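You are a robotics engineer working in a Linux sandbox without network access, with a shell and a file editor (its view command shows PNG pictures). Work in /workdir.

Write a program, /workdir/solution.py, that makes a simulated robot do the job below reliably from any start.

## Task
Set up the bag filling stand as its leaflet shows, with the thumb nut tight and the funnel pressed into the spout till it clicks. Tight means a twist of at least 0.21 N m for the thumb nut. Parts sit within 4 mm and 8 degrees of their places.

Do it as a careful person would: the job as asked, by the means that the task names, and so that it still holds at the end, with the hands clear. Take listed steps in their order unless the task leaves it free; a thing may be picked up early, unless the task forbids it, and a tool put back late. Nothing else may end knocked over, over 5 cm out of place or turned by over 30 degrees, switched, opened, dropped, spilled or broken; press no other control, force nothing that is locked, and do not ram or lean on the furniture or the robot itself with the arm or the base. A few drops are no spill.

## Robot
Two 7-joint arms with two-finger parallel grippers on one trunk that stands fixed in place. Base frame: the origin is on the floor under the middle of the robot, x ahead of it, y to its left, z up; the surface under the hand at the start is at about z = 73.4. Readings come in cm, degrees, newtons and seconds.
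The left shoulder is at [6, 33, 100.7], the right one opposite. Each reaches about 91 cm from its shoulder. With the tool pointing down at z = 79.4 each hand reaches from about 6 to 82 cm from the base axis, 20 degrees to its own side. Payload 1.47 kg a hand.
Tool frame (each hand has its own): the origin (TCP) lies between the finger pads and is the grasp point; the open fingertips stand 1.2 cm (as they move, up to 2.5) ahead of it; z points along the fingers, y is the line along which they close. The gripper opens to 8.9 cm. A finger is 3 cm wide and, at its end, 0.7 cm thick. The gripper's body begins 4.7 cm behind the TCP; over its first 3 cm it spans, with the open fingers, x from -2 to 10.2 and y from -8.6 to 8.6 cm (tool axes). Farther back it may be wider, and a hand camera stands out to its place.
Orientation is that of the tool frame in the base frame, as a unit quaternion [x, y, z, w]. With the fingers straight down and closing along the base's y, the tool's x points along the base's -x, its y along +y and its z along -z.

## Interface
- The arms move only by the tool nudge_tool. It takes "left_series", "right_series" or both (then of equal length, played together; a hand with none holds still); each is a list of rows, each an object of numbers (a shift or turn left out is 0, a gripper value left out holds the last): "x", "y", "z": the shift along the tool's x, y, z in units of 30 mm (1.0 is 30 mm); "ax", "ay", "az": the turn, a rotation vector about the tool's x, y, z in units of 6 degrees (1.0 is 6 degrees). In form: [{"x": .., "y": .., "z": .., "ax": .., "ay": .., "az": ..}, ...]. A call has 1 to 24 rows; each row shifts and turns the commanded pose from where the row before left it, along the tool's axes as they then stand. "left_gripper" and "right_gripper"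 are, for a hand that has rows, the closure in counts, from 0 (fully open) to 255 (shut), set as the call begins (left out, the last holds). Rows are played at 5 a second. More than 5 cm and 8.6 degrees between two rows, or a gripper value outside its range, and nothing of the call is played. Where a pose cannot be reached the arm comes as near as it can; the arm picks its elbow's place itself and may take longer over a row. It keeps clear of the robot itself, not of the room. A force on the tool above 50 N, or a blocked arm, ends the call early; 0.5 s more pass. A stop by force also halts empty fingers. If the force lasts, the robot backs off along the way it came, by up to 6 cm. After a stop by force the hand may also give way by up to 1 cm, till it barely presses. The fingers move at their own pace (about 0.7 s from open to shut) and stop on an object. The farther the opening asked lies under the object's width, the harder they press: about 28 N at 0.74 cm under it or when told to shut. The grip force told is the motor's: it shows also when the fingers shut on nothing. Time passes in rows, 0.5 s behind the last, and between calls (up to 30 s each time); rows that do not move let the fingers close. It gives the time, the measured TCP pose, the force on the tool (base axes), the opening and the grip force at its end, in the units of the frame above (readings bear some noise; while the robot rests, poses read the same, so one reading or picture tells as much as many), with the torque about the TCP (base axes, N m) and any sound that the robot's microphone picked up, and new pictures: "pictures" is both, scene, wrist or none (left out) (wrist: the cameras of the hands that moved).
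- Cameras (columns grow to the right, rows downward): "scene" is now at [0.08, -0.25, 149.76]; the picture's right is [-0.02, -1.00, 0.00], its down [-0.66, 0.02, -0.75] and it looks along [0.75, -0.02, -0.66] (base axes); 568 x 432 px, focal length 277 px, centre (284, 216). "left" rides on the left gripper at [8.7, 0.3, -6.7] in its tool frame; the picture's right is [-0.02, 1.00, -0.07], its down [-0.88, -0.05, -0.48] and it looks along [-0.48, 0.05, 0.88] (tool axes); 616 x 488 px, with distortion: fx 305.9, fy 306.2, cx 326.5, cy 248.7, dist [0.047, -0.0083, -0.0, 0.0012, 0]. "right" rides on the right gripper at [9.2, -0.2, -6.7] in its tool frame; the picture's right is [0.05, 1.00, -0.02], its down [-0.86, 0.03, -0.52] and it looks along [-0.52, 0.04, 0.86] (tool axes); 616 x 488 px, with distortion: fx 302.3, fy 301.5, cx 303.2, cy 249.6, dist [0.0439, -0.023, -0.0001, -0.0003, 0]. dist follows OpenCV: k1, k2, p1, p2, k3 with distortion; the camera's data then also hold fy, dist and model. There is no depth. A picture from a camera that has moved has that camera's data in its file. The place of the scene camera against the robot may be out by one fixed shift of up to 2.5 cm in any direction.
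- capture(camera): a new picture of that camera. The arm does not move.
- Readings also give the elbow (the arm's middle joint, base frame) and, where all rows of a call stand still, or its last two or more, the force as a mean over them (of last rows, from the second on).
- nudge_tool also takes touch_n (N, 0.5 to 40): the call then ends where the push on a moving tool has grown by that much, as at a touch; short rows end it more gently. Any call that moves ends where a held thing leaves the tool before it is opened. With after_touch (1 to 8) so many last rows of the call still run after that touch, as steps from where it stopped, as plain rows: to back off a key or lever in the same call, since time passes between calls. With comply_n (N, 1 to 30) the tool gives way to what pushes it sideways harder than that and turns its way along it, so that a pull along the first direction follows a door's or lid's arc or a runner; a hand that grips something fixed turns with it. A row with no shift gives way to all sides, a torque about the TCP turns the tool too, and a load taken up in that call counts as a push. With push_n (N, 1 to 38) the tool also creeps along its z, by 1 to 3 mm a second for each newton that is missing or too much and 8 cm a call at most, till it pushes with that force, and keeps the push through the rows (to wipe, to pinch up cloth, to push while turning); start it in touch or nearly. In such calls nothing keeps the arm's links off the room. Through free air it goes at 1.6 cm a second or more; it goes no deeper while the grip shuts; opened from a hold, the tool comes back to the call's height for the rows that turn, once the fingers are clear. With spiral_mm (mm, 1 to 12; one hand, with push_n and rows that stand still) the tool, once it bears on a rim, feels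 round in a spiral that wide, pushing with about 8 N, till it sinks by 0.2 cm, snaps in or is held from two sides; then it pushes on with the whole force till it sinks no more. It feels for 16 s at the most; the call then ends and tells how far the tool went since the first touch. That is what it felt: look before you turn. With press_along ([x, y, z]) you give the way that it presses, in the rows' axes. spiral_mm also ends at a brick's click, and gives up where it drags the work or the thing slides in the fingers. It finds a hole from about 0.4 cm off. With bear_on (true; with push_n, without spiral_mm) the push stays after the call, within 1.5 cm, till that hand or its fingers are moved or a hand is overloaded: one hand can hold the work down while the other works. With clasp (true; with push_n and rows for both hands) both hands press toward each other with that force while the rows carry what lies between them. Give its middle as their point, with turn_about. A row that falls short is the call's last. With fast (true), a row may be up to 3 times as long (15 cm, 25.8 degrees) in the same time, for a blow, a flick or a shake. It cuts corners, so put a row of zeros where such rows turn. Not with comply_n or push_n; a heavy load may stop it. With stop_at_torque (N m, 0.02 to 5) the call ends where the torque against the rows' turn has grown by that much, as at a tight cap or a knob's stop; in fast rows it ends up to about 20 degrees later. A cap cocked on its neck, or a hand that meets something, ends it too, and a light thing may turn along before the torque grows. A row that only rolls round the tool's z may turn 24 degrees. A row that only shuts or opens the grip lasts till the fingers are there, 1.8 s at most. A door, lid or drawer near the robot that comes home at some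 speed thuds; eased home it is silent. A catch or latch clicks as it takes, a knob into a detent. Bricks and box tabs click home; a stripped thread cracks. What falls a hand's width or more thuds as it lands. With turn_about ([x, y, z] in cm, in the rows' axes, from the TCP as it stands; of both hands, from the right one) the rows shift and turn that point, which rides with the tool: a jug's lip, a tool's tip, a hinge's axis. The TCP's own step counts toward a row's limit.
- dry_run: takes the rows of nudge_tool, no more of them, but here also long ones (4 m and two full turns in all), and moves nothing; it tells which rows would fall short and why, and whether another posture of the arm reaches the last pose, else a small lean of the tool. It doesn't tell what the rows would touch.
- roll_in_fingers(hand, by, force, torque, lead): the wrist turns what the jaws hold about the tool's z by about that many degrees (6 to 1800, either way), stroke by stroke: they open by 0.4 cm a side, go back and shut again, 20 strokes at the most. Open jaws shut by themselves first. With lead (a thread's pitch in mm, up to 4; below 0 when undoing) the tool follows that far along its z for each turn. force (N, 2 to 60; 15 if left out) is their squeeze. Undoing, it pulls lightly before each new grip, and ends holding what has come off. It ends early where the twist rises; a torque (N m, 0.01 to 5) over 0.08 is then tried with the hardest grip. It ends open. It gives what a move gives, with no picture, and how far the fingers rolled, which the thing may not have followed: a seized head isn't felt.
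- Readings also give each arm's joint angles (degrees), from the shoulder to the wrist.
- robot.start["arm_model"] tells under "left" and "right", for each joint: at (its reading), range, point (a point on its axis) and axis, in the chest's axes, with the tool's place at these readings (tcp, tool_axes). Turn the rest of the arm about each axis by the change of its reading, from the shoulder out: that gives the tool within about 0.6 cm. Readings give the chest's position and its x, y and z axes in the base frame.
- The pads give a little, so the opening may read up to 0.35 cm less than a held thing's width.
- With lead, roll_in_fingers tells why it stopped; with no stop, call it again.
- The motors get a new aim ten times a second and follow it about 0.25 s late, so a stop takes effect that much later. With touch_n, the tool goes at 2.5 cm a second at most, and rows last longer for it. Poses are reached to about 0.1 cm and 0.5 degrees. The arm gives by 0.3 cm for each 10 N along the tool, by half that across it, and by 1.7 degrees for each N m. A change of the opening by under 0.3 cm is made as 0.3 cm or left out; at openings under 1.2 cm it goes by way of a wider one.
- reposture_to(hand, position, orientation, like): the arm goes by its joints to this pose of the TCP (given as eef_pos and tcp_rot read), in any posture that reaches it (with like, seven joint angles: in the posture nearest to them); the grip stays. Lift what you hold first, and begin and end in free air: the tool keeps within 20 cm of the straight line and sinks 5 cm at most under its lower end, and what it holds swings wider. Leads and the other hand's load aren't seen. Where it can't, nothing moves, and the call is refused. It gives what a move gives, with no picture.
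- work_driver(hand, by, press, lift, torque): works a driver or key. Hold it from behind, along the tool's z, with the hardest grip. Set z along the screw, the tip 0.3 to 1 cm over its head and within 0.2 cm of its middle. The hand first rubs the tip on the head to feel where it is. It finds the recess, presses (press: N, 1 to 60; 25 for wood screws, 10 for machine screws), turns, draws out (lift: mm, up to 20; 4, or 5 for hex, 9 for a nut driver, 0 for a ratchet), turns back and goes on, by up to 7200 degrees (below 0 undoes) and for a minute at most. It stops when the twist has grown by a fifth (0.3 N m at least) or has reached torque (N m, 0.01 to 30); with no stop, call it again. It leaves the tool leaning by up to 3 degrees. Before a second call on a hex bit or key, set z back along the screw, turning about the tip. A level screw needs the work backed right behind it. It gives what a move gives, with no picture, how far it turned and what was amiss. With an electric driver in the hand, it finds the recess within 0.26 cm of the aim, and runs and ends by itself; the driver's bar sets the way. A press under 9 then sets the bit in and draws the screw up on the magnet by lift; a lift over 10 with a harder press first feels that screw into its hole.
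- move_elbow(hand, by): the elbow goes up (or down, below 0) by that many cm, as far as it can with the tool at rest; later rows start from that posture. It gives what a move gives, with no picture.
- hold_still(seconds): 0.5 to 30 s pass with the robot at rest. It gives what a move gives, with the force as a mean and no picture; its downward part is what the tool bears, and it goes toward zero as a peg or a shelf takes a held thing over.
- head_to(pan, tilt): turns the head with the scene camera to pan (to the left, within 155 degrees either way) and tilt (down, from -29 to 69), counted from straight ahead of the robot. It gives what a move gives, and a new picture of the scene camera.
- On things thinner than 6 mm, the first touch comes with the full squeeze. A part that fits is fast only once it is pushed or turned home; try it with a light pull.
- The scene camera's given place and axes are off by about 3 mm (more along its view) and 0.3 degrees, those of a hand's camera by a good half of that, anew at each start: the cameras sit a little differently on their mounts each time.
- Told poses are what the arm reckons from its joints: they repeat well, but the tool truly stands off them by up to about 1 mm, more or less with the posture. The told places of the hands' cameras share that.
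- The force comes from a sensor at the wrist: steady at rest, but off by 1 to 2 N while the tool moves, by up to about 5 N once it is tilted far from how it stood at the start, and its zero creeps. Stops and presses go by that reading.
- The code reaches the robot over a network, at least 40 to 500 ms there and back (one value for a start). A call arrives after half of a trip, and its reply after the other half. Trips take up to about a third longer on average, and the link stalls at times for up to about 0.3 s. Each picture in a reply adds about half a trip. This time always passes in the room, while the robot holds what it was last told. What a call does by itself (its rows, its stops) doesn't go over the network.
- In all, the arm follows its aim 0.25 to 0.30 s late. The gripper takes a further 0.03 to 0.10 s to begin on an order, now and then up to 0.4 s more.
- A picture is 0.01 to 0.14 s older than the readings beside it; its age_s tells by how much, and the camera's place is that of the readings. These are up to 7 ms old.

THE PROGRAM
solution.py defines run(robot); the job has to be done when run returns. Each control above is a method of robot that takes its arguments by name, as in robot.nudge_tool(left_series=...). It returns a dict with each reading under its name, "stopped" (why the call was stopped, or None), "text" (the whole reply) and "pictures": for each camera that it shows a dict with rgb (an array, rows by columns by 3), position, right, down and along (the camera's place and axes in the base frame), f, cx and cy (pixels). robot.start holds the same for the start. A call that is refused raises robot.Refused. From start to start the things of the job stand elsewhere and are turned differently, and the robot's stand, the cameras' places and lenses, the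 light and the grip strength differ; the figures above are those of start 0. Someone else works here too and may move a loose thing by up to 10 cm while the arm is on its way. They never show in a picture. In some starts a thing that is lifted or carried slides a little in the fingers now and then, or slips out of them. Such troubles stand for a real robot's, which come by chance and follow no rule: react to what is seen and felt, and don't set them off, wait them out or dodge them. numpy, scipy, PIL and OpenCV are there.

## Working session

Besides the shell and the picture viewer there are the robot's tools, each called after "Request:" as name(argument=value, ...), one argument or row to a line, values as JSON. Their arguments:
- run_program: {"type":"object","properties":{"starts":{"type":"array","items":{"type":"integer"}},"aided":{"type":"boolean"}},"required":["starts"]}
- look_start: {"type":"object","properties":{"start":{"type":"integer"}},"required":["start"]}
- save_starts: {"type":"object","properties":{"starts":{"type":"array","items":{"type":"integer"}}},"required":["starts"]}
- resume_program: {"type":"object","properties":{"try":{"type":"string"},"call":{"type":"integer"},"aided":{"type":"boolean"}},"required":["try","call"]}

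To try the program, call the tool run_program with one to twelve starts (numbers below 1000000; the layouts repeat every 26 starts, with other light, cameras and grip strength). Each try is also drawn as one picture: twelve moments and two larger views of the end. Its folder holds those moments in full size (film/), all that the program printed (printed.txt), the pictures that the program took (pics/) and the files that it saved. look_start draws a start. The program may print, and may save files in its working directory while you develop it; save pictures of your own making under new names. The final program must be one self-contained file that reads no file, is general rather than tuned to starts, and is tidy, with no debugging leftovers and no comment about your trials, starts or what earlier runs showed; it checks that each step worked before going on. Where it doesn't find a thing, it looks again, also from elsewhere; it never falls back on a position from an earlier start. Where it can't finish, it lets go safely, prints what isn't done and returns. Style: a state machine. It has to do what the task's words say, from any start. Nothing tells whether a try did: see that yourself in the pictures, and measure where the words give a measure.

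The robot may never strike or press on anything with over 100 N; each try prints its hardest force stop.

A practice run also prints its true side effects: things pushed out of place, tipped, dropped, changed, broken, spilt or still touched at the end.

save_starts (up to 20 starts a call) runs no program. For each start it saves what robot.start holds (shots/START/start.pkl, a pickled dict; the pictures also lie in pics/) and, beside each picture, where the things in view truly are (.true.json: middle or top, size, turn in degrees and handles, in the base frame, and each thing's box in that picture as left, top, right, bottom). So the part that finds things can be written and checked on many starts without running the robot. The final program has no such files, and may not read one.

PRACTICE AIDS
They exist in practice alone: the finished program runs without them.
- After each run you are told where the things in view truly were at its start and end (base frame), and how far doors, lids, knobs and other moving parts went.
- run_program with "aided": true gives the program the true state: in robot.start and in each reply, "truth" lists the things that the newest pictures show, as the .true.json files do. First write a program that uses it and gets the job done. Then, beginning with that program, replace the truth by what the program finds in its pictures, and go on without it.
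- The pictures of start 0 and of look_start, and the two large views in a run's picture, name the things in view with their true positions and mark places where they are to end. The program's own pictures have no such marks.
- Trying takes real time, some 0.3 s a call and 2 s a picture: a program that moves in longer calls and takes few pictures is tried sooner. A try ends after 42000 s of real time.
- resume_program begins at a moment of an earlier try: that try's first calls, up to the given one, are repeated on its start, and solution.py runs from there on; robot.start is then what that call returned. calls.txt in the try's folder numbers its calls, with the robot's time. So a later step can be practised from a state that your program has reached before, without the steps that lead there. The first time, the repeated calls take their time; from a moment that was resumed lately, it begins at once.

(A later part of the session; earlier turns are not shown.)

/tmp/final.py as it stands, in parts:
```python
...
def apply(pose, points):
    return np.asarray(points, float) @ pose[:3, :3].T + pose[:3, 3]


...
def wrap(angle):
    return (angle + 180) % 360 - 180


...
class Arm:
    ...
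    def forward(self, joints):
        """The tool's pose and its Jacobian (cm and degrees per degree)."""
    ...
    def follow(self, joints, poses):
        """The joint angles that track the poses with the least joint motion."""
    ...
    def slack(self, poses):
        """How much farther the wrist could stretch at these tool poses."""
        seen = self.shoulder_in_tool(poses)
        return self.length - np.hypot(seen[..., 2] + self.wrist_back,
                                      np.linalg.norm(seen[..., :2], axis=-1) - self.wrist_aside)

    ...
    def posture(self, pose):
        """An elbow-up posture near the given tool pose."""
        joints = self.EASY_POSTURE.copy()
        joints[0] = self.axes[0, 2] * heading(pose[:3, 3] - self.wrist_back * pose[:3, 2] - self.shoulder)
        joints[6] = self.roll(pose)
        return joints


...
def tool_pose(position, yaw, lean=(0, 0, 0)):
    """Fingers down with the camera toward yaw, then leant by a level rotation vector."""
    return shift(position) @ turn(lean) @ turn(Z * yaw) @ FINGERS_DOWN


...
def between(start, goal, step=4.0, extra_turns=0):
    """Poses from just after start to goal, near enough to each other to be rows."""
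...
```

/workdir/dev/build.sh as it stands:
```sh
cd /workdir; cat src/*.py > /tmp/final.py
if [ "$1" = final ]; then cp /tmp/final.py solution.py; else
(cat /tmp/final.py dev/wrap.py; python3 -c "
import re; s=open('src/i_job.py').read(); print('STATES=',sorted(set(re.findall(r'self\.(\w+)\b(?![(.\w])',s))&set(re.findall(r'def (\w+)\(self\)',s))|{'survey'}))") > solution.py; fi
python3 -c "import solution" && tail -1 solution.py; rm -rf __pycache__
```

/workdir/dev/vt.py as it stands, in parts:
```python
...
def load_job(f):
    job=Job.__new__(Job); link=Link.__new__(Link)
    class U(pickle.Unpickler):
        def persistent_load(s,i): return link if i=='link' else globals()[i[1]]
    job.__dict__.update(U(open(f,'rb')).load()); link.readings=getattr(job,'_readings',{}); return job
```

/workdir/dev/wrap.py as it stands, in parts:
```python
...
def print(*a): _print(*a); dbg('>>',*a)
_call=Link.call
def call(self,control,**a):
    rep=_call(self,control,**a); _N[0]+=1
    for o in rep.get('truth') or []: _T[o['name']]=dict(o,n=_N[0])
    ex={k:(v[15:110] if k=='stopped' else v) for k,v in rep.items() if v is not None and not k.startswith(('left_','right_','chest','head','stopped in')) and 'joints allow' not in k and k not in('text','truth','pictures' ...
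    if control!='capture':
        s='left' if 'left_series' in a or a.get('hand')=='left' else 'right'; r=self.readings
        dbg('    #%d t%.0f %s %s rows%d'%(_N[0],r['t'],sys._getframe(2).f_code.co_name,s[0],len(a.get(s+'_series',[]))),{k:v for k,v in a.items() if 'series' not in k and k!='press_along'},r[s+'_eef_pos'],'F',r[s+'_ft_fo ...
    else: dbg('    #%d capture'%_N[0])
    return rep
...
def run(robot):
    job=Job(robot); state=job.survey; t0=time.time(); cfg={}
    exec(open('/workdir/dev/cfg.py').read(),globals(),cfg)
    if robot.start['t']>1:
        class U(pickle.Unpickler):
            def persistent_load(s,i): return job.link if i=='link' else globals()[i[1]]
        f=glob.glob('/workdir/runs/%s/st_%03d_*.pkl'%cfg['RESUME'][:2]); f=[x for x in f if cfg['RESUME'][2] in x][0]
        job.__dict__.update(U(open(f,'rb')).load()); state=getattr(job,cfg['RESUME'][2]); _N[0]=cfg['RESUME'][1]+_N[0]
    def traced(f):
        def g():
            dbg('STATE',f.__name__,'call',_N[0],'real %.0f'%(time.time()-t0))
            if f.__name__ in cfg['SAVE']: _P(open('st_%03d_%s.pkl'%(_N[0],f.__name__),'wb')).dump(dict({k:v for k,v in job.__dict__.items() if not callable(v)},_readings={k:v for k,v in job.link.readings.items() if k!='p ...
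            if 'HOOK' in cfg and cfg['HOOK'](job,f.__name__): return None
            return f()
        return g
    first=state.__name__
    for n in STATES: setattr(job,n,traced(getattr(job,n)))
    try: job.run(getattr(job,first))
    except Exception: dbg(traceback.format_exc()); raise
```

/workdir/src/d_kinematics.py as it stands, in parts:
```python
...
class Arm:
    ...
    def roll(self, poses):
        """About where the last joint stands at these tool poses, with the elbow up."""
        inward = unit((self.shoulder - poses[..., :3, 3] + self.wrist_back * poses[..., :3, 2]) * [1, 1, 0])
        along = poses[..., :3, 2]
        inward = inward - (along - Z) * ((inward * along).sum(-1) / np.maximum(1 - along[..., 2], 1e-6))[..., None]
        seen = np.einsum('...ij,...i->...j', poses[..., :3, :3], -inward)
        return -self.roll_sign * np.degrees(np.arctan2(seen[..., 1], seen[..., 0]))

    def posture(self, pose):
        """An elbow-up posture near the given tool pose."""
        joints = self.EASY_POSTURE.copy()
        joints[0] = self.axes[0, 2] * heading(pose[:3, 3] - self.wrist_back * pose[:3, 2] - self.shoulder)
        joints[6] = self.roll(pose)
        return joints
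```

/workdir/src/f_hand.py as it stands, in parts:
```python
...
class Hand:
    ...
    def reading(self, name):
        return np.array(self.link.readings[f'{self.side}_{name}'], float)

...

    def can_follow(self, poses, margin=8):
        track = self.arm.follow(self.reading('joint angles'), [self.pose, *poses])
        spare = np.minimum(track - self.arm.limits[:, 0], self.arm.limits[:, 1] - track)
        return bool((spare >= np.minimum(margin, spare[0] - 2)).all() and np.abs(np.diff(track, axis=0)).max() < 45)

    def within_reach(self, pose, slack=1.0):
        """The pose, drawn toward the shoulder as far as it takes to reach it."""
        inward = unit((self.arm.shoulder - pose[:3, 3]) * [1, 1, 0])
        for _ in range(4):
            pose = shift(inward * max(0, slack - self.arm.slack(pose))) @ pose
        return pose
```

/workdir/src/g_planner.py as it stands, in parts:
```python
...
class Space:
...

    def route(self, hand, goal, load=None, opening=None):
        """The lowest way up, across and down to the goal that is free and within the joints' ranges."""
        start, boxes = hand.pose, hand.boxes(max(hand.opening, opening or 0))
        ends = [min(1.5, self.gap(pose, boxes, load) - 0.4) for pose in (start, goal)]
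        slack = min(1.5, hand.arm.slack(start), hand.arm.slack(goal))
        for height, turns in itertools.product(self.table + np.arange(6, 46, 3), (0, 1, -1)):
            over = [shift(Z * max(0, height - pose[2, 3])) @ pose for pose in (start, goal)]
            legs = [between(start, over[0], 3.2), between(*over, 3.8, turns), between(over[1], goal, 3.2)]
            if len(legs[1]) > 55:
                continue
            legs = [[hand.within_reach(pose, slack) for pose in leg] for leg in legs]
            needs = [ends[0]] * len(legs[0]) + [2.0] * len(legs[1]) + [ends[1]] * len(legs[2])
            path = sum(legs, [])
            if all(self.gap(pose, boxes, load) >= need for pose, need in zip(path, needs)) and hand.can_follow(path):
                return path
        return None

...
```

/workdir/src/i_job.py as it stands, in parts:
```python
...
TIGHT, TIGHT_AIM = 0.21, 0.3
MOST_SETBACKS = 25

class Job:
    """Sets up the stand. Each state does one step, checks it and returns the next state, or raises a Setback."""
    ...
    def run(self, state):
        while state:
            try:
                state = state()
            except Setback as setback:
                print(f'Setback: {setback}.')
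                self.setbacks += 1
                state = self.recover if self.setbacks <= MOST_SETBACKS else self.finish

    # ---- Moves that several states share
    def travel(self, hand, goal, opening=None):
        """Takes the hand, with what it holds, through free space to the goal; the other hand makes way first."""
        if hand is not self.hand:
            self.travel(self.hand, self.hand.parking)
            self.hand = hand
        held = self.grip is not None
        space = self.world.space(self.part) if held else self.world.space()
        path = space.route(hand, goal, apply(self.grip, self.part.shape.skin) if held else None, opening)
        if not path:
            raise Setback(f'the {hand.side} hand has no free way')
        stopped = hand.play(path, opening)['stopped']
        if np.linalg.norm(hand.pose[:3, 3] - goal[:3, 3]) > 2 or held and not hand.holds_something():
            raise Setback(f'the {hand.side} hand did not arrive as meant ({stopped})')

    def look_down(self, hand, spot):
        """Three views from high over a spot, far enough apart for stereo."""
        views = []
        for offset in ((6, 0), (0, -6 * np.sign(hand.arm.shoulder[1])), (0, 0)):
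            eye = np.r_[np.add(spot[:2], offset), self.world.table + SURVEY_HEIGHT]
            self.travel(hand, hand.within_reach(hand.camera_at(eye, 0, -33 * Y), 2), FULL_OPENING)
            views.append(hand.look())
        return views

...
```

```bash
cd /workdir && cut -c1-1500 runs/015_start2/dbg.txt
```

```text
    #1 capture
STATE recover call 50 real 0
{'stopped': None, 'text': 'left hand would fall short: row 8, 9, 10 (row 8: joint 1 at its end (1 is at the shoulder); short by 2.3 cm and 1.0 degrees; another posture of the arm reaches the last pose)', 'left hand would fall short': 'row 8, 9, 10 (row 8: joint 1 at its end (1 is at the shoulder); short by 2.3 cm and 1.0 degrees; another posture of the arm reaches the last pose)'} 0.6264560222625732
{'stopped': None, 'text': 'left hand would fall short: row 2 (row 2: joint 1 at its end (1 is at the shoulder); short by 11.8 cm and 7.0 degrees; no clear posture reaches the last pose from here; it does with the tool turned by [-3.0, -29.0, -7.0] degrees about the base axes)', 'left hand would fall short': 'row 2 (row 2: joint 1 at its end (1 is at the shoulder); short by 11.8 cm and 7.0 degrees; no clear posture reaches the last pose from here; it does with the tool turned by [-3.0, -29.0, -7.0] degrees about the base axes)'} 0.4624152183532715
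{'stopped': None, 'text': 'left hand would fall short: row 10, 11, 12, 13 (row 10: joint 1, 7 at its end (1 is at the shoulder); short by 0.1 cm and 19.0 degrees; another posture of the arm reaches the last pose)', 'left hand would fall short': 'row 10, 11, 12, 13 (row 10: joint 1, 7 at its end (1 is at the shoulder); short by 0.1 cm and 19.0 degrees; another posture of the arm reaches the last pose)'} 0.9001147747039795
{'stopped': None, 'text': 'left hand would fall short: row 2 (row 2: joint 1 at its end (1 is at the shoulder); short by 46.0 cm and 44.0 degrees; no clear posture reaches the last pose from here)', 'left hand would fall short': 'row 2 (row 2: joint 1 at its end (1 is at the shoulder); short by 46.0 cm and 44.0 degrees; no clear posture reaches the last pose from here)'} 0.5084705352783203
[[ 130  -34 -109  110  -51   53  -31]
 [ 137  -28 -106  104  -44   62  -23]
 [ 164  -32 -115   94  -47   72    0]
 [ 187  -41 -123   81  -52   80   17]
 [ 188  -49 -129   87  -60   69   25]]
    #51 t121 HOOK l rows4 {} [62.52, 23.68, 90.86] F [0.1, 0.4, -0.6] T [-0.05, 0.01, -0.02] w 0.6 27.3 
[ 130.6  -34.6 -109.4  110.   -51.2   53.9  -31.7] [ 21.48  43.49 123.8 ]
    #52 t122 HOOK l rows4 {} [60.74, 17.06, 96.99] F [0.1, -0.2, -0.3] T [0.02, 0.02, 0.0] w 0.6 26.7 
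[ 137.2  -28.7 -106.   104.8  -44.9   62.4  -23.5] [ 20.71  39.7  125.7 ]
    #53 t124 HOOK l rows4 {} [56.99, 3.84, 97.03] F [0.2, 0.1, -0.3] T [-0.03, 0.03, 0.0] w 0.6 27.2 
[ 165.1  -32.2 -115.6   94.   -47.4   73.1    0.5] [ 24.19  32.9  124.29]
    #54 t125 HOOK l rows4 {} [54.71, -4.13, 97.01] F [0.5, 0.1, -0.3] T [-0.03, 0.08, 0.0] w 0.6 27.4 {'left hand out of reach, approached as far as the arm can': 'row 3 (row 3: joint 1 at its end (1 is at the shoulder); short by 2.0 cm and 2.0 degrees)'}
[175.2 -60.8 -90.5  80.2 -77.6 101.1  21.1] [ 31.89  29.9  114.99]
>> Setback: nudge_tool was refused: row 1 steps farther than a row can; nothing moved.
STATE recover call 54 real 10
{'stopped': None, 'text': 'left hand would fall short: row 1, 2, 3 (row 1: joint 1 at its end (1 is at the shoulder); short by 2.0 cm and 2.0 degrees; another posture of the arm reaches the last pose)', 'left hand would fall short': 'row 1, 2, 3 (row 1: joint 1 at its end (1 is at the shoulder); short by 2.0 cm and 2.0 degrees; another posture of the arm reaches the last pose)'} 0.21849942207336426
{'stopped': None, 'text': 'left hand would fall short: row 2 (row 2: joint 1 at its end (1 is at the shoulder); short by 24.7 cm and 1.0 degrees; no clear posture reaches the last pose from here; it does with the tool turned by [-2.0, -29.0, -7.0] degrees about the base axes)', 'left hand would fall short': 'row 2 (row 2: joint 1 at its end (1 is at the shoulder); short by 24.7 cm and 1.0 degrees; no clear posture reaches the last pose from here; it does with the tool turned by [-2.0, -29.0, -7.0] degrees about the base axes)'} 0.24167656898498535
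{'stopped': None, 'text': 'left hand would fall short: row 2, 3, 4, 5, 6, 7, 8 (row 2: joint 1 at its end (1 is at the shoulder); short by 0.0 cm and 30.0 degrees; another posture of the arm reaches the last pose)', 'left hand would fall short': 'row 2, 3, 4, 5, 6, 7, 8 (row 2: joint 1 at its end (1 is at the shoulder); short by 0.0 cm and 30.0 degrees; another posture of the arm reaches the last pose)'} 0.3474571704864502
{'stopped': None, 'text': 'left hand would fall short: row 2 (row 2: joint 1 at its end (1 is at the shoulder); short by 50.4 cm and 56.0 degrees; no clear posture reaches the last pose from here)', 'left hand would fall short': 'row 2 (row 2: joint 1 at its end (1 is at the shoulder); short by 50.4 cm and 56.0 degrees; no clear posture reaches the last pose from here)'} 0.26795077323913574
[[177 -64 -94  81 -80  97  26]]
    #55 t127 HOOK l rows4 {} [54.71, -4.11, 97.02] F [0.0, -0.1, 0.1] T [-0.02, 0.03, -0.01] w 0.6 27.0 {'left hand out of reach, approached as far as the arm can': 'row 2 (row 2: joint 1 at its end (1 is at the shoulder); short by 2.0 cm and 2.0 degrees)'}
[175.1 -60.7 -90.5  80.2 -77.6 101.   21.1] [ 31.89  29.9  114.99]
>> Setback: nudge_tool was refused: row 1 steps farther than a row can; nothing moved.
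STATE recover call 55 real 12
{'stopped': None, 'text': 'left hand would fall short: row 1, 2, 3 (row 1: joint 1 at its end (1 is at the shoulder); short by 2.0 cm and 2.0 degrees; another posture of the arm reaches the last pose)', 'left hand would fall short': 'row 1, 2, 3 (row 1: joint 1 at its end (1 is at the shoulder); short by 2.0 cm and 2.0 degrees; another posture of the arm reaches the last pose)'} 0.2354879379272461
{'stopped': None, 'text': 'left hand would fall short: row 2 (row 2: joint 1 at its end (1 is at the shoulder); short by 24.7 cm and 2.0 degrees; no clear posture reaches the last pose from here; it does with the tool turned by [-2.0, -29.0, -7.0] degrees about the base axes)', 'left hand would fall short': 'row 2 (row 2: joint 1 at its end (1 is at the shoulder); short by 24.7 cm and 2.0 degrees; no clear posture reaches the last pose from here; it does with the tool turned by [-2.0, -29.0, -7.0] degrees about the base axes)'} 0.2587575912475586
{'stopped': None, 'text': 'left hand would fall short: row 2, 3, 4, 5, 6, 7, 8 (row 2: joint 1 at its end (1 is at the shoulder); short by 0.0 cm and 29.0 degrees; another posture of the arm reaches the last pose)', 'left hand would fall short': 'row 2, 3, 4, 5, 6, 7, 8 (row 2: joint 1 at its end (1 is at the shoulder); short by 0.0 cm and 29.0 degrees; another posture of the arm reaches the last pose)'} 0.3643772602081299
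{'stopped': None, 'text': 'left hand would fall short: row 2 (row 2: joint 1 at its end (1 is at the shoulder); short by 50.4 cm and 56.0 degrees; no clear posture reaches the last pose from here)', 'left hand would fall short': 'row 2 (row 2: joint 1 at its end (1 is at the shoulder); short by 50.4 cm and 56.0 degrees; no clear posture reaches the last pose from here)'} 0.28280019760131836
[[177 -64 -94  81 -80  97  26]]
    #56 t129 HOOK l rows4 {} [54.71, -4.11, 97.02] F [0.1, -0.2, -0.2] T [0.01, 0.03, 0.0] w 0.6 26.9 {'left hand out of reach, approached as far as the arm can': 'row 2 (row 2: joint 1 at its end (1 is at the shoulder); short by 2.0 cm and 2.0 degrees)'}
[175.1 -60.7 -90.5  80.2 -77.6 101.   21.1] [ 31.89  29.9  114.99]
>> Setback: nudge_tool was refused: row 1 steps farther than a row can; nothing moved.
STATE recover call 56 real 15
{'stopped': None, 'text': 'left hand would fall short: row 1, 2, 3 (row 1: joint 1 at its end (1 is at the shoulder); short by 2.0 cm and 2.0 degrees; another posture of the arm reaches the last pose)', 'left hand would fall short': 'row 1, 2, 3 (row 1: joint 1 at its end (1 is at the shoulder); short by 2.0 cm and 2.0 degrees; another posture of the arm reaches the last pose)'} 0.23620152473449707
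{'stopped': None, 'text': 'left hand would fall short: row 2 (row 2: joint 1 at its end (1 is at the shoulder); short by 24.7 cm and 2.0 degrees; no clear posture reaches the last pose from here; it does with the tool turned by [-2.0, -29.0, -7.0] degrees about the base axes)', 'left hand would fall short': 'row 2 (row 2: joint 1 at its end (1 is at the shoulder); short by 24.7 cm and 2.0 degrees; no clear posture reaches the last pose from here; it does with the tool turned by [-2.0, -29.0, -7.0] degrees about the base axes)'} 0.25402355194091797
{'stopped': None, 'text': 'left hand would fall short: row 2, 3, 4, 5, 6, 7, 8 (row 2: joint 1 at its end (1 is at the shoulder); short by 0.0 cm and 29.0 degrees; another posture of the arm reaches the last pose)', 'left hand would fall short': 'row 2, 3, 4, 5, 6, 7, 8 (row 2: joint 1 at its end (1 is at the shoulder); short by 0.0 cm and 29.0 degrees; another posture of the arm reaches the last pose)'} 0.3770871162414551
{'stopped': None, 'text': 'left hand would fall short: row 2 (row 2: joint 1 at its end (1 is at the shoulder); short by 50.4 cm and 56.0 degrees; no clear posture reaches the last pose from here)', 'left hand would fall short': 'row 2 (row 2: joint 1 at its end (1 is at the shoulder); short by 50.4 cm and 56.0 degrees; no clear posture reaches the last pose from here)'} 0.2896692752838135
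[[177 -64 -94  81 -80  97  26]]
    #57 t131 HOOK l rows4 {} [54.71, -4.11, 97.02] F [0.2, -0.2, -0.4] T [0.01, 0.04, 0.0] w 0.6 27.3 {'left hand out of reach, approached as far as the arm can': 'row 2 (row 2: joint 1 at its end (1 is at the shoulder); short by 2.0 cm and 2.0 degrees)'}
[175.1 -60.7 -90.5  80.2 -77.6 101.   21.1] [ 31.89  29.9  114.99]
>> Setback: nudge_tool was refused: row 1 steps farther than a row can; nothing moved.
STATE recover call 57 real 18
{'stopped': None, 'text': 'left hand would fall short: row 1, 2, 3 (row 1: joint 1 at its end (1 is at the shoulder); short by 2.0 cm and 2.0 degrees; another posture of the arm reaches the last pose)', 'left hand would fall short': 'row 1, 2, 3 (row 1: joint 1 at its end (1 is at the shoulder); short by 2.0 cm and 2.0 degrees; another posture of the arm reaches the last pose)'} 0.4024033546447754
{'stopped': None, 'text': 'left hand would fall short: row 2 (row 2: joint 1 at its end (1 is at the shoulder); short by 24.7 cm and 2.0 degrees; no clear posture reaches the last pose from here; it does with the tool turned by [-2.0, -29.0, -7.0] degrees about the base axes)', 'left hand would fall short': 'row 2 (row 2: joint 1 at its end (1 is at the shoulder); short by 24.7 cm and 2.0 degrees; no clear posture reaches the last pose from here; it does with the tool turned by [-2.0, -29.0, -7.0] degrees about the base axes)'} 0.22500395774841309
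{'stopped': None, 'text': 'left hand would fall short: row 2, 3, 4, 5, 6, 7, 8 (row 2: joint 1 at its end (1 is at the shoulder); short by 0.0 cm and 29.0 degrees; another posture of the arm reaches the last pose)', 'left hand would fall short': 'row 2, 3, 4, 5, 6, 7, 8 (row 2: joint 1 at its end (1 is at the shoulder); short by 0.0 cm and 29.0 degrees; another posture of the arm reaches the last pose)'} 0.36434078216552734
{'stopped': None, 'text': 'left hand would fall short: row 2 (row 2: joint 1 at its end (1 is at the shoulder); short by 50.4 cm and 56.0 degrees; no clear posture reaches the last pose from here)', 'left hand would fall short': 'row 2 (row 2: joint 1 at its end (1 is at the shoulder); short by 50.4 cm and 56.0 degrees; no clear posture reaches the last pose from here)'} 0.27422380447387695
[[177 -64 -94  81 -80  97  26]]
    #58 t133 HOOK l rows4 {} [54.72, -4.15, 96.92] F [0.0, -0.2, 0.0] T [0.0, 0.03, 0.01] w 0.6 27.6 {'left hand out of reach, approached as far as the arm can': 'row 2 (row 2: joint 1 at its end (1 is at the shoulder); short by 2.0 cm and 2.0 degrees)'}
[175.1 -60.8 -90.5  80.4 -77.6 100.9  21.1] [ 31.91  30.01 115.  ]
>> Setback: nudge_tool was refused: row 1 steps farther than a row can; nothing moved.
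STATE recover call 58 real 20
{'stopped': None, 'text': 'left hand would fall short: row 1, 2, 3 (row 1: joint 1 at its end (1 is at the shoulder); short by 2.0 cm and 2.0 degrees; another posture of the arm reaches the last pose)', 'left hand would fall short': 'row 1, 2, 3 (row 1: joint 1 at its end (1 is at the shoulder); short by 2.0 cm and 2.0 degrees; another posture of the arm reaches the last pose)'} 0.24801874160766602
{'stopped': None, 'text': 'left hand would fall short: row 2 (row 2: joint 1 at its end (1 is at the shoulder); short by 24.8 cm and 2.0 degrees; no clear posture reaches the last pose from here; it does with the tool turned by [-2.0, -29.0, -7.0] degrees about the base axes)', 'left hand would fall short': 'row 2 (row 2: joint 1 at its end (1 is at the shoulder); short by 24.8 cm and 2.0 degrees; no clear posture reaches the last pose from here; it does with the tool turned by [-2.0, -29.0, -7.0] degrees about the base axes)'} 0.24122238159179688
{'stopped': None, 'text': 'left hand would fall short: row 2, 3, 4, 5, 6, 7, 8 (row 2: joint 1 at its end (1 is at the shoulder); short by 0.0 cm and 29.0 degrees; another posture of the arm reaches the last pose)', 'left hand would fall short': 'row 2, 3, 4, 5, 6, 7, 8 (row 2: joint 1 at its end (1 is at the shoulder); short by 0.0 cm and 29.0 degrees; another posture of the arm reaches the last pose)'} 0.3837127685546875
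{'stopped': None, 'text': 'left hand would fall short: row 2 (row 2: joint 1 at its end (1 is at the shoulder); short by 50.4 cm and 56.0 degrees; no clear posture reaches the last pose from here)', 'left hand would fall short': 'row 2 (row 2: joint 1 at its end (1 is at the shoulder); short by 50.4 cm and 56.0 degrees; no clear posture reaches the last pose from here)'} 0.26584744453430176
[[177 -64 -94  81 -80  97  26]]
    #59 t134 HOOK l rows4 {} [54.71, -4.13, 97.03] F [-0.1, 0.0, 0.0] T [-0.03, 0.01, -0.01] w 0.6 27.6 {'left hand out of reach, approached as far as the arm can': 'row 2 (row 2: joint 1 at its end (1 is at the shoulder); short by 2.0 cm and 2.0 degrees)'}
[175.1 -60.7 -90.5  80.2 -77.6 101.   21.1] [ 31.91  29.91 114.99]
>> Setback: nudge_tool was refused: row 1 steps farther than a row can; nothing moved.
STATE recover call 59 real 23
{'stopped': None, 'text': 'left hand would fall short: row 1, 2, 3 (row 1: joint 1 at its end (1 is at the shoulder); short by 2.0 cm and 2.0 degrees; another posture of the arm reaches the last pose)', 'left hand would fall short': 'row 1, 2, 3 (row 1: joint 1 at its end (1 is at the shoulder); short by 2.0 cm and 2.0 degrees; another posture of the arm reaches the last pose)'} 0.23038721084594727
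{'stopped': None, 'text': 'left hand would fall short: row 2 (row 2: joint 1 at its end (1 is at the shoulder); short by 24.7 cm and 2.0 degrees; no clear posture reaches the last pose from here; it does with the tool turned by [-2.0, -29.0, -7.0] degrees about the base axes)', 'left hand would fall short': 'row 2 (row 2: joint 1 at its end (1 is at the shoulder); short by 24.7 cm and 2.0 degrees; no clear posture reaches the last pose from here; it does with the tool turned by [-2.0, -29.0, -7.0] degrees about the base axes)'} 0.23355889320373535
< truncated lines 69-131793 >
...ll short: row 2, 3, 4, 5, 6, 7, 8 (row 2: joint 1 at its end (1 is at the shoulder); short by 0.0 cm and 29.0 degrees; another posture of the arm reaches the last pose)', 'left hand would fall short': 'row 2, 3, 4, 5, 6, 7, 8 (row 2: joint 1 at its end (1 is at the shoulder); short by 0.0 cm and 29.0 degrees; another posture of the arm reaches the last pose)'} 0.42530202865600586
{'stopped': None, 'text': 'left hand would fall short: row 2 (row 2: joint 1 at its end (1 is at the shoulder); short by 50.5 cm and 51.0 degrees; no clear posture reaches the last pose from here)', 'left hand would fall short': 'row 2 (row 2: joint 1 at its end (1 is at the shoulder); short by 50.5 cm and 51.0 degrees; no clear posture reaches the last pose from here)'} 0.29766225814819336
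[[177 -66 -93  81 -82  98  26]]
    #14696 t26564 HOOK l rows4 {} [55.15, -4.2, 97.0] F [-0.4, -0.7, 0.8] T [-0.1, -0.07, -0.04] w 0.55 27.1 {'left hand out of reach, approached as far as the arm can': 'row 2 (row 2: joint 1 at its end (1 is at the shoulder); short by 2.1 cm and 3.0 degrees)'}
[175.1 -62.4 -88.9  79.5 -79.3 101.8  24.5] [ 32.31  30.01 114.3 ]
>> Setback: nudge_tool was refused: row 1 steps farther than a row can; nothing moved.
STATE finish call 14696 real 41963
{'stopped': None, 'text': 'left hand would fall short: row 1, 2, 3 (row 1: joint 1 at its end (1 is at the shoulder); short by 2.1 cm and 3.0 degrees; another posture of the arm reaches the last pose)', 'left hand would fall short': 'row 1, 2, 3 (row 1: joint 1 at its end (1 is at the shoulder); short by 2.1 cm and 3.0 degrees; another posture of the arm reaches the last pose)'} 0.3134334087371826
{'stopped': None, 'text': 'left hand would fall short: row 2 (row 2: joint 1 at its end (1 is at the shoulder); short by 24.7 cm and 3.0 degrees; no clear posture reaches the last pose from here; it does with the tool turned by [-3.0, -29.0, -7.0] degrees about the base axes)', 'left hand would fall short': 'row 2 (row 2: joint 1 at its end (1 is at the shoulder); short by 24.7 cm and 3.0 degrees; no clear posture reaches the last pose from here; it does with the tool turned by [-3.0, -29.0, -7.0] degrees about the base axes)'} 0.29543638229370117
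{'stopped': None, 'text': 'left hand would fall short: row 2, 3, 4, 5, 6, 7, 8 (row 2: joint 1 at its end (1 is at the shoulder); short by 0.0 cm and 29.0 degrees; another posture of the arm reaches the last pose)', 'left hand would fall short': 'row 2, 3, 4, 5, 6, 7, 8 (row 2: joint 1 at its end (1 is at the shoulder); short by 0.0 cm and 29.0 degrees; another posture of the arm reaches the last pose)'} 0.4098196029663086
{'stopped': None, 'text': 'left hand would fall short: row 2 (row 2: joint 1 at its end (1 is at the shoulder); short by 50.5 cm and 51.0 degrees; no clear posture reaches the last pose from here)', 'left hand would fall short': 'row 2 (row 2: joint 1 at its end (1 is at the shoulder); short by 50.5 cm and 51.0 degrees; no clear posture reaches the last pose from here)'} 0.3095061779022217
[[177 -66 -93  81 -82  98  26]]
    #14697 t26566 HOOK l rows4 {} [55.15, -4.2, 97.0] F [-0.4, -0.5, 0.7] T [-0.13, -0.07, -0.04] w 0.55 27.0 {'left hand out of reach, approached as far as the arm can': 'row 2 (row 2: joint 1 at its end (1 is at the shoulder); short by 2.1 cm and 3.0 degrees)'}
[175.1 -62.4 -88.9  79.5 -79.3 101.8  24.5] [ 32.31  30.01 114.3 ]
>> Setback: nudge_tool was refused: row 1 steps farther than a row can; nothing moved.
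STATE finish call 14697 real 41965
{'stopped': None, 'text': 'left hand would fall short: row 1, 2, 3 (row 1: joint 1 at its end (1 is at the shoulder); short by 2.1 cm and 3.0 degrees; another posture of the arm reaches the last pose)', 'left hand would fall short': 'row 1, 2, 3 (row 1: joint 1 at its end (1 is at the shoulder); short by 2.1 cm and 3.0 degrees; another posture of the arm reaches the last pose)'} 0.3117518424987793
{'stopped': None, 'text': 'left hand would fall short: row 2 (row 2: joint 1 at its end (1 is at the shoulder); short by 24.7 cm and 3.0 degrees; no clear posture reaches the last pose from here; it does with the tool turned by [-3.0, -29.0, -7.0] degrees about the base axes)', 'left hand would fall short': 'row 2 (row 2: joint 1 at its end (1 is at the shoulder); short by 24.7 cm and 3.0 degrees; no clear posture reaches the last pose from here; it does with the tool turned by [-3.0, -29.0, -7.0] degrees about the base axes)'} 0.2946748733520508
{'stopped': None, 'text': 'left hand would fall short: row 2, 3, 4, 5, 6, 7, 8 (row 2: joint 1 at its end (1 is at the shoulder); short by 0.0 cm and 29.0 degrees; another posture of the arm reaches the last pose)', 'left hand would fall short': 'row 2, 3, 4, 5, 6, 7, 8 (row 2: joint 1 at its end (1 is at the shoulder); short by 0.0 cm and 29.0 degrees; another posture of the arm reaches the last pose)'} 0.4170849323272705
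{'stopped': None, 'text': 'left hand would fall short: row 2 (row 2: joint 1 at its end (1 is at the shoulder); short by 50.5 cm and 51.0 degrees; no clear posture reaches the last pose from here)', 'left hand would fall short': 'row 2 (row 2: joint 1 at its end (1 is at the shoulder); short by 50.5 cm and 51.0 degrees; no clear posture reaches the last pose from here)'} 0.32413625717163086
[[177 -66 -93  81 -82  98  26]]
    #14698 t26568 HOOK l rows4 {} [55.15, -4.2, 97.0] F [-0.2, -0.5, 0.9] T [-0.13, -0.03, -0.04] w 0.55 27.0 {'left hand out of reach, approached as far as the arm can': 'row 2 (row 2: joint 1 at its end (1 is at the shoulder); short by 2.1 cm and 3.0 degrees)'}
[175.1 -62.4 -88.9  79.5 -79.3 101.8  24.5] [ 32.31  30.01 114.3 ]
>> Setback: nudge_tool was refused: row 1 steps farther than a row can; nothing moved.
STATE finish call 14698 real 41968
{'stopped': None, 'text': 'left hand would fall short: row 1, 2, 3 (row 1: joint 1 at its end (1 is at the shoulder); short by 2.1 cm and 3.0 degrees; another posture of the arm reaches the last pose)', 'left hand would fall short': 'row 1, 2, 3 (row 1: joint 1 at its end (1 is at the shoulder); short by 2.1 cm and 3.0 degrees; another posture of the arm reaches the last pose)'} 0.31383466720581055
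{'stopped': None, 'text': 'left hand would fall short: row 2 (row 2: joint 1 at its end (1 is at the shoulder); short by 24.7 cm and 3.0 degrees; no clear posture reaches the last pose from here; it does with the tool turned by [-3.0, -29.0, -7.0] degrees about the base axes)', 'left hand would fall short': 'row 2 (row 2: joint 1 at its end (1 is at the shoulder); short by 24.7 cm and 3.0 degrees; no clear posture reaches the last pose from here; it does with the tool turned by [-3.0, -29.0, -7.0] degrees about the base axes)'} 0.3158609867095947
{'stopped': None, 'text': 'left hand would fall short: row 2, 3, 4, 5, 6, 7, 8 (row 2: joint 1 at its end (1 is at the shoulder); short by 0.0 cm and 29.0 degrees; another posture of the arm reaches the last pose)', 'left hand would fall short': 'row 2, 3, 4, 5, 6, 7, 8 (row 2: joint 1 at its end (1 is at the shoulder); short by 0.0 cm and 29.0 degrees; another posture of the arm reaches the last pose)'} 0.4140448570251465
{'stopped': None, 'text': 'left hand would fall short: row 2 (row 2: joint 1 at its end (1 is at the shoulder); short by 50.5 cm and 51.0 degrees; no clear posture reaches the last pose from here)', 'left hand would fall short': 'row 2 (row 2: joint 1 at its end (1 is at the shoulder); short by 50.5 cm and 51.0 degrees; no clear posture reaches the last pose from here)'} 0.33557581901550293
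[[177 -66 -93  81 -82  98  26]]
    #14699 t26570 HOOK l rows4 {} [55.15, -4.2, 97.0] F [-0.6, -0.8, 0.5] T [-0.08, -0.11, -0.04] w 0.55 26.7 {'left hand out of reach, approached as far as the arm can': 'row 2 (row 2: joint 1 at its end (1 is at the shoulder); short by 2.1 cm and 3.0 degrees)'}
[175.1 -62.4 -88.9  79.5 -79.3 101.8  24.5] [ 32.31  30.01 114.3 ]
>> Setback: nudge_tool was refused: row 1 steps farther than a row can; nothing moved.
STATE finish call 14699 real 41971
{'stopped': None, 'text': 'left hand would fall short: row 1, 2, 3 (row 1: joint 1 at its end (1 is at the shoulder); short by 2.1 cm and 3.0 degrees; another posture of the arm reaches the last pose)', 'left hand would fall short': 'row 1, 2, 3 (row 1: joint 1 at its end (1 is at the shoulder); short by 2.1 cm and 3.0 degrees; another posture of the arm reaches the last pose)'} 0.2808046340942383
{'stopped': None, 'text': 'left hand would fall short: row 2 (row 2: joint 1 at its end (1 is at the shoulder); short by 24.7 cm and 3.0 degrees; no clear posture reaches the last pose from here; it does with the tool turned by [-3.0, -29.0, -7.0] degrees about the base axes)', 'left hand would fall short': 'row 2 (row 2: joint 1 at its end (1 is at the shoulder); short by 24.7 cm and 3.0 degrees; no clear posture reaches the last pose from here; it does with the tool turned by [-3.0, -29.0, -7.0] degrees about the base axes)'} 0.2889437675476074
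{'stopped': None, 'text': 'left hand would fall short: row 2, 3, 4, 5, 6, 7, 8 (row 2: joint 1 at its end (1 is at the shoulder); short by 0.0 cm and 29.0 degrees; another posture of the arm reaches the last pose)', 'left hand would fall short': 'row 2, 3, 4, 5, 6, 7, 8 (row 2: joint 1 at its end (1 is at the shoulder); short by 0.0 cm and 29.0 degrees; another posture of the arm reaches the last pose)'} 0.41884517669677734
{'stopped': None, 'text': 'left hand would fall short: row 2 (row 2: joint 1 at its end (1 is at the shoulder); short by 50.5 cm and 51.0 degrees; no clear posture reaches the last pose from here)', 'left hand would fall short': 'row 2 (row 2: joint 1 at its end (1 is at the shoulder); short by 50.5 cm and 51.0 degrees; no clear posture reaches the last pose from here)'} 0.325681209564209
[[177 -66 -93  81 -82  98  26]]
    #14700 t26572 HOOK l rows4 {} [55.15, -4.2, 97.0] F [-0.4, -0.6, 0.6] T [-0.11, -0.08, -0.04] w 0.55 26.9 {'left hand out of reach, approached as far as the arm can': 'row 2 (row 2: joint 1 at its end (1 is at the shoulder); short by 2.1 cm and 3.0 degrees)'}
[175.1 -62.4 -88.9  79.5 -79.3 101.8  24.5] [ 32.31  30.01 114.3 ]
>> Setback: nudge_tool was refused: row 1 steps farther than a row can; nothing moved.
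STATE finish call 14700 real 41974
{'stopped': None, 'text': 'left hand would fall short: row 1, 2, 3 (row 1: joint 1 at its end (1 is at the shoulder); short by 2.1 cm and 3.0 degrees; another posture of the arm reaches the last pose)', 'left hand would fall short': 'row 1, 2, 3 (row 1: joint 1 at its end (1 is at the shoulder); short by 2.1 cm and 3.0 degrees; another posture of the arm reaches the last pose)'} 0.3329639434814453
{'stopped': None, 'text': 'left hand would fall short: row 2 (row 2: joint 1 at its end (1 is at the shoulder); short by 24.7 cm and 3.0 degrees; no clear posture reaches the last pose from here; it does with the tool turned by [-3.0, -29.0, -7.0] degrees about the base axes)', 'left hand would fall short': 'row 2 (row 2: joint 1 at its end (1 is at the shoulder); short by 24.7 cm and 3.0 degrees; no clear posture reaches the last pose from here; it does with the tool turned by [-3.0, -29.0, -7.0] degrees about the base axes)'} 0.29510998725891113
{'stopped': None, 'text': 'left hand would fall short: row 2, 3, 4, 5, 6, 7, 8 (row 2: joint 1 at its end (1 is at the shoulder); short by 0.0 cm and 29.0 degrees; another posture of the arm reaches the last pose)', 'left hand would fall short': 'row 2, 3, 4, 5, 6, 7, 8 (row 2: joint 1 at its end (1 is at the shoulder); short by 0.0 cm and 29.0 degrees; another posture of the arm reaches the last pose)'} 0.40660881996154785
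{'stopped': None, 'text': 'left hand would fall short: row 2 (row 2: joint 1 at its end (1 is at the shoulder); short by 50.5 cm and 51.0 degrees; no clear posture reaches the last pose from here)', 'left hand would fall short': 'row 2 (row 2: joint 1 at its end (1 is at the shoulder); short by 50.5 cm and 51.0 degrees; no clear posture reaches the last pose from here)'} 0.322908878326416
[[177 -66 -93  81 -82  98  26]]
    #14701 t26573 HOOK l rows4 {} [55.15, -4.2, 97.0] F [-0.3, -0.6, 0.7] T [-0.11, -0.05, -0.04] w 0.55 27.1 {'left hand out of reach, approached as far as the arm can': 'row 2 (row 2: joint 1 at its end (1 is at the shoulder); short by 2.1 cm and 3.0 degrees)'}
[175.1 -62.4 -88.9  79.5 -79.3 101.8  24.5] [ 32.31  30.01 114.3 ]
>> Setback: nudge_tool was refused: row 1 steps farther than a row can; nothing moved.
STATE finish call 14701 real 41977
{'stopped': None, 'text': 'left hand would fall short: row 1, 2, 3 (row 1: joint 1 at its end (1 is at the shoulder); short by 2.1 cm and 3.0 degrees; another posture of the arm reaches the last pose)', 'left hand would fall short': 'row 1, 2, 3 (row 1: joint 1 at its end (1 is at the shoulder); short by 2.1 cm and 3.0 degrees; another posture of the arm reaches the last pose)'} 0.287839412689209
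{'stopped': None, 'text': 'left hand would fall short: row 2 (row 2: joint 1 at its end (1 is at the shoulder); short by 24.7 cm and 3.0 degrees; no clear posture reaches the last pose from here; it does with the tool turned by [-3.0, -29.0, -7.0] degrees about the base axes)', 'left hand would fall short': 'row 2 (row 2: joint 1 at its end (1 is at the shoulder); short by 24.7 cm and 3.0 degrees; no clear posture reaches the last pose from here; it does with the tool turned by [-3.0, -29.0, -7.0] degrees about the base axes)'} 0.2899744510650635
{'stopped': None, 'text': 'left hand would fall short: row 2, 3, 4, 5, 6, 7, 8 (row 2: joint 1 at its end (1 is at the shoulder); short by 0.0 cm and 29.0 degrees; another posture of the arm reaches the last pose)', 'left hand would fall short': 'row 2, 3, 4, 5, 6, 7, 8 (row 2: joint 1 at its end (1 is at the shoulder); short by 0.0 cm and 29.0 degrees; another posture of the arm reaches the last pose)'} 0.4081752300262451
{'stopped': None, 'text': 'left hand would fall short: row 2 (row 2: joint 1 at its end (1 is at the shoulder); short by 50.5 cm and 51.0 degrees; no clear posture reaches the last pose from here)', 'left hand would fall short': 'row 2 (row 2: joint 1 at its end (1 is at the shoulder); short by 50.5 cm and 51.0 degrees; no clear posture reaches the last pose from here)'} 0.3184630870819092
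[[177 -66 -93  81 -82  98  26]]
    #14702 t26575 HOOK l rows4 {} [55.15, -4.2, 97.0] F [0.0, -0.6, 0.7] T [-0.11, -0.02, -0.03] w 0.55 26.8 {'left hand out of reach, approached as far as the arm can': 'row 2 (row 2: joint 1 at its end (1 is at the shoulder); short by 2.1 cm and 3.0 degrees)'}
[175.1 -62.4 -88.9  79.5 -79.3 101.8  24.5] [ 32.31  30.01 114.3 ]
>> Setback: nudge_tool was refused: row 1 steps farther than a row can; nothing moved.
STATE finish call 14702 real 41979
```

```bash
cd /workdir && du -sh runs/015_start2 && head -c 6000 runs/015_start2/dbg.txt > /tmp/d.txt && mv /tmp/d.txt runs/015_start2/dbg.txt; df -h /workdir | tail -1; ls runs; cat dev/cfg.py | head -3
```

```text
89M	runs/015_start2
/dev/vda        252G  1.8G   80G   3% /
002_start1
003_start0
004_start0
005_start0
006_start2
007_start0
008_start2
009_start2
010_start2
011_start0
011_start1
011_start10
011_start11
011_start3
011_start5
011_start6
011_start7
011_start8
011_start9
012_start1
012_start11
012_start3
012_start6
012_start9
013_start2
014_start2
015_start2
SAVE=('choose','align','insert','turn_nut','press_funnel','recover','reach_nut','tighten_nut')
RESUME=('014_start2',49,'recover')
def HOOK(job,state):
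```

```bash
cd /workdir && rm -rf runs/015_start2/pics runs/015_start2/st_* runs/015_start2/calls.txt runs/015_start2/printed.txt; cat > /tmp/t.py <<'E'
exec(open('/workdir/dev/vt.py').read())
j=load_job(glob.glob('runs/014_start2/st_*_recover.pkl')[0]); h=j.hand; a=h.arm
print(a.length,a.wrist_back,a.wrist_aside,np.linalg.norm(np.diff(a.points,axis=0),axis=1))
def ik(p):
    q=a.posture(p); return a.follow(q,between(a.forward(q)[0],p)+[p,p])[-1]
for pos in ((34,57,104.7),(40,57,104),(45,45,104),(37,33,76),(37,20,76),(37,20,100),(45,20,100),(57,32,105),(60,0,76),(60,0,98)):
    print(pos,np.int32(ik(tool_pose(pos,0))),round(a.slack(tool_pose(pos,0))))
q0=np.array([32,-42,-52,122,-32,87,-9.]); q1=ik(h.parking)
for t in np.linspace(0,1,6): print(a.forward(q0+t*(q1-q0))[0][:3,3])
E
timeout 100 python3 /tmp/t.py
```

```text
64.8855444320052 24.674938487230904 7.597980695643531 [ 0.   29.3   5.24 35.12  0.   12.32]
(34, 57, 104.7) [-40 -21   0 125   0  76 -40] 24
(40, 57, 104) [-35 -12   0 117   0  74 -35] 21
(45, 45, 104) [-17 -13   0 119   0  74 -17] 21
(37, 33, 76) [  0  -1   0 161   0  20   0] 42
(37, 20, 76) [ 22   2   0 156   0  21  22] 39
(37, 20, 100) [ 22 -27   0 137   0  69  22] 30
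(45, 20, 100) [ 18 -12   0 124   0  67  18] 24
(57, 32, 105) [ 1  6  0 96  0 77  1] 13
(60, 0, 76) [31 46  0 84  0 49 31] 9
(60, 0, 98) [31 33  0 68  0 78 31] 5
[ 34.58  57.03 105.06]
[ 33.33  56.78 107.73]
[ 32.85  56.33 108.91]
[ 33.    56.1  108.65]
[ 33.49  56.32 107.15]
[ 34.02  57.01 104.69]
```

```bash
cd /workdir && python3 - <<'E'
import re
def sub(f,a,b):
    s=open(f).read(); assert s.count(a)==1,(f,a,s.count(a)); open(f,'w').write(s.replace(a,b))
sub('src/d_kinematics.py','''        """An elbow-up posture near the given tool pose."""''','''        """The joint angles for a tool pose with the elbow straight up."""''')
sub('src/d_kinematics.py','''        joints[6] = self.roll(pose)
        return joints
''','''        joints[6] = self.roll(pose)
        return self.follow(joints, between(self.forward(joints)[0], pose))[-1]
''')
sub('src/f_hand.py','''    def within_reach(''','''    def straighten(self):
        """Brings the elbow straight up, and so the joints well within their ranges, if the arm has strayed."""
        pose, posture = self.pose, self.arm.posture(self.pose)
        if np.abs(posture - self.reading('joint angles')).max() > 25:
            self.link.call('reposture_to', hand=self.side, position=pose[:3, 3].tolist(), like=posture.tolist(),
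                           orientation=Rotation.from_matrix(pose[:3, :3]).as_quat().tolist())

    def within_reach(''')
sub('src/g_planner.py','def route(self, hand, goal, load=None, opening=None):','def route(self, hand, goal, load, opening, margin):')
sub('src/g_planner.py','hand.can_follow(path):','hand.can_follow(path, margin):')
sub('src/f_hand.py','def can_follow(self, poses, margin=8):','def can_follow(self, poses, margin):')
sub('src/i_job.py','''        while state:
            try:
                state = state()
            except Setback as setback:
                print(f'Setback: {setback}.')
                self.setbacks += 1
                state = self.recover if self.setbacks <= MOST_SETBACKS else self.finish
''','''        for _ in range(MOST_STEPS):
            try:
                state = state()
            except Setback as setback:
                print(f'Setback: {setback}.')
                self.setbacks += 1
                state = self.recover
            if state is None or self.setbacks > MOST_SETBACKS:
                break
''')
sub('src/i_job.py','MOST_SETBACKS = 25','MOST_STEPS, MOST_SETBACKS = 300, 15')
sub('src/i_job.py','''            self.travel(self.hand, self.hand.parking)
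            self.hand = hand
        held = self.grip is not None
        space = self.world.space(self.part) if held else self.world.space()
        path = space.route(hand, goal, apply(self.grip, self.part.shape.skin) if held else None, opening)
        if not path:
''','''            self.park()
            self.hand = hand
        held = self.grip is not None
        space = self.world.space(self.part) if held else self.world.space()
        load = apply(self.grip, self.part.shape.skin) if held else None
        path = space.route(hand, goal, load, opening, 0 if goal is hand.parking else 15)
        if not path and goal is not hand.parking:
            self.park()
            path = space.route(hand, goal, load, opening, 5)
        if not path:
''')
sub('src/i_job.py','''    def look_down(''','''    def park(self):
        self.travel(self.hand, self.hand.parking)
        self.hand.straighten()

    def look_down(''')
sub('dev/wrap.py','''    rep=_call(self,control,**a); _N[0]+=1
''','''    if time.time()-_T0>_LIMIT[0]: raise RuntimeError('watchdog')
    rep=_call(self,control,**a); _N[0]+=1
''')
sub('dev/wrap.py','_T={}; ','_T0=time.time(); _LIMIT=[1500]; _T={}; ')
sub('dev/wrap.py','''    job=Job(robot); state=job.survey; t0=time.time(); cfg={}
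    exec(open('/workdir/dev/cfg.py').read(),globals(),cfg)
''','''    global _T0
    _T0=t0=time.time(); job=Job(robot); state=job.survey; cfg={}
    exec(open('/workdir/dev/cfg.py').read(),globals(),cfg); _LIMIT[0]=cfg.get('LIMIT',1500)
''')
open('dev/ed.py','w').write('''def sub(f,a,b):
    f=f if '/' in f else __import__('glob').glob('/workdir/src/%s_*.py'%f)[0]
    s=open(f).read(); assert s.count(a)==1,(f,a[:60],s.count(a)); open(f,'w').write(s.replace(a,b))
''')
E
cat > dev/cfg.py <<'E'
SAVE=('choose','carry','align','insert','inspect','turn_nut','press_funnel','recover','reach_nut','tighten_nut')
RESUME=('014_start2',49,'recover')
LIMIT=900
def HOOK(job,state): return state=='recover'
E
cp runs/014_start2/st_049_recover.pkl runs/014_start2/st_049_carry.pkl; sed -i "s/49,'recover'/49,'carry'/" dev/cfg.py; sh dev/build.sh
```

```text
STATES= ['align', 'approach', 'carry', 'choose', 'finish', 'insert', 'inspect', 'press_funnel', 'reach_nut', 'recover', 'search', 'set_down', 'survey', 'take', 'turn_nut']
```

Request:
resume_program(
  try="014_start2",
  call=49,
  aided=true,
)

```text
start 2: the program ran to its end; ended at 616 s after 287 calls; force stops 0; side effects: none; picture: runs/016_start2/film.png
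truly, at the start (base frame, cm): spill dish middle [66.8, 24.8, 73.5], turned 57.0 degrees; spacer sleeve middle [68.8, 9.1, 78.7], turned -110.0 degrees; ring arm middle [43.9, 24.1, 73.0], turned 81.0 degrees; bag spout middle [53.3, 8.2, 75.4], turned 65.0 degrees; thumb nut middle [42.3, -13.4, 73.0], turned -16.0 degrees; filling funnel middle [38.0, -6.0, 76.1], turned -175.0 degrees; filling stand base middle [59.5, -1.6, 80.7], turned -51.0 degrees; burnt bar middle [49.3, -36.2, 73.9], turned -81.0 degrees; bar rest middle [49.3, -36.2, 72.8], turned -81.0 degrees; terminal nut middle [61.2, -40.5, 80.8], turned -88.0 degrees; funnel rest middle [68.3, -20.2, 73.7], turned -123.0 degrees
truly, at the end (base frame, cm): spill dish middle [57.6, -2.9, 74.7], turned 81.0 degrees; spacer sleeve middle [63.8, 2.0, 79.9], turned -88.0 degrees; ring arm middle [60.4, -0.7, 87.1], turned -52.0 degrees; bag spout middle [57.7, -2.9, 86.2], turned -22.0 degrees; thumb nut middle [63.9, 2.1, 88.6], turned 78.0 degrees; filling funnel middle [57.7, -2.9, 91.9], turned -160.0 degrees; sealer press arm middle [62.0, -72.2, 99.1], turned to 100.0 degrees (shut 0.0, open 100.0); terminal nut middle [61.7, -61.4, 80.8], turned -88.0 degrees; scrap tray middle [45.9, -72.4, 73.3], turned -59.0 degrees; new bar middle [61.5, -50.9, 79.5], turned -89.0 degrees; terminal nut middle [61.2, -40.5, 80.8], turned -88.0 degrees; burnt bar middle [49.3, -36.2, 73.9], turned -81.0 degrees; bag sealer middle [61.3, -54.7, 78.3], turned -89.0 degrees; bar rest middle [49.3, -36.2, 72.8], turned -81.0 degrees
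truly, parts that move: sealer press arm turns from 0 (shut) to 100 (open) degrees: 100 at the start, 100 to 100 on the way, 100 at the end
The spill dish is on the stand. [-0.12 -0.15  0.01] 0.6150262670783254
The spacer sleeve is on the stand. [-0.09 -0.03 -0.01] 0.10035167988954666
The ring arm is on the stand. [-0.02  0.01 -0.28] 6.0919650673891725
The thumb nut is on the stand. [-0.    0.01  0.11] 0.9131386677313161
The bag spout is on the stand. [ 0.07 -0.04  0.01] 1.3053115292090929
The funnel is on the stand. [-0.11 -0.11  0.3 ] 0.4034108777337661
```

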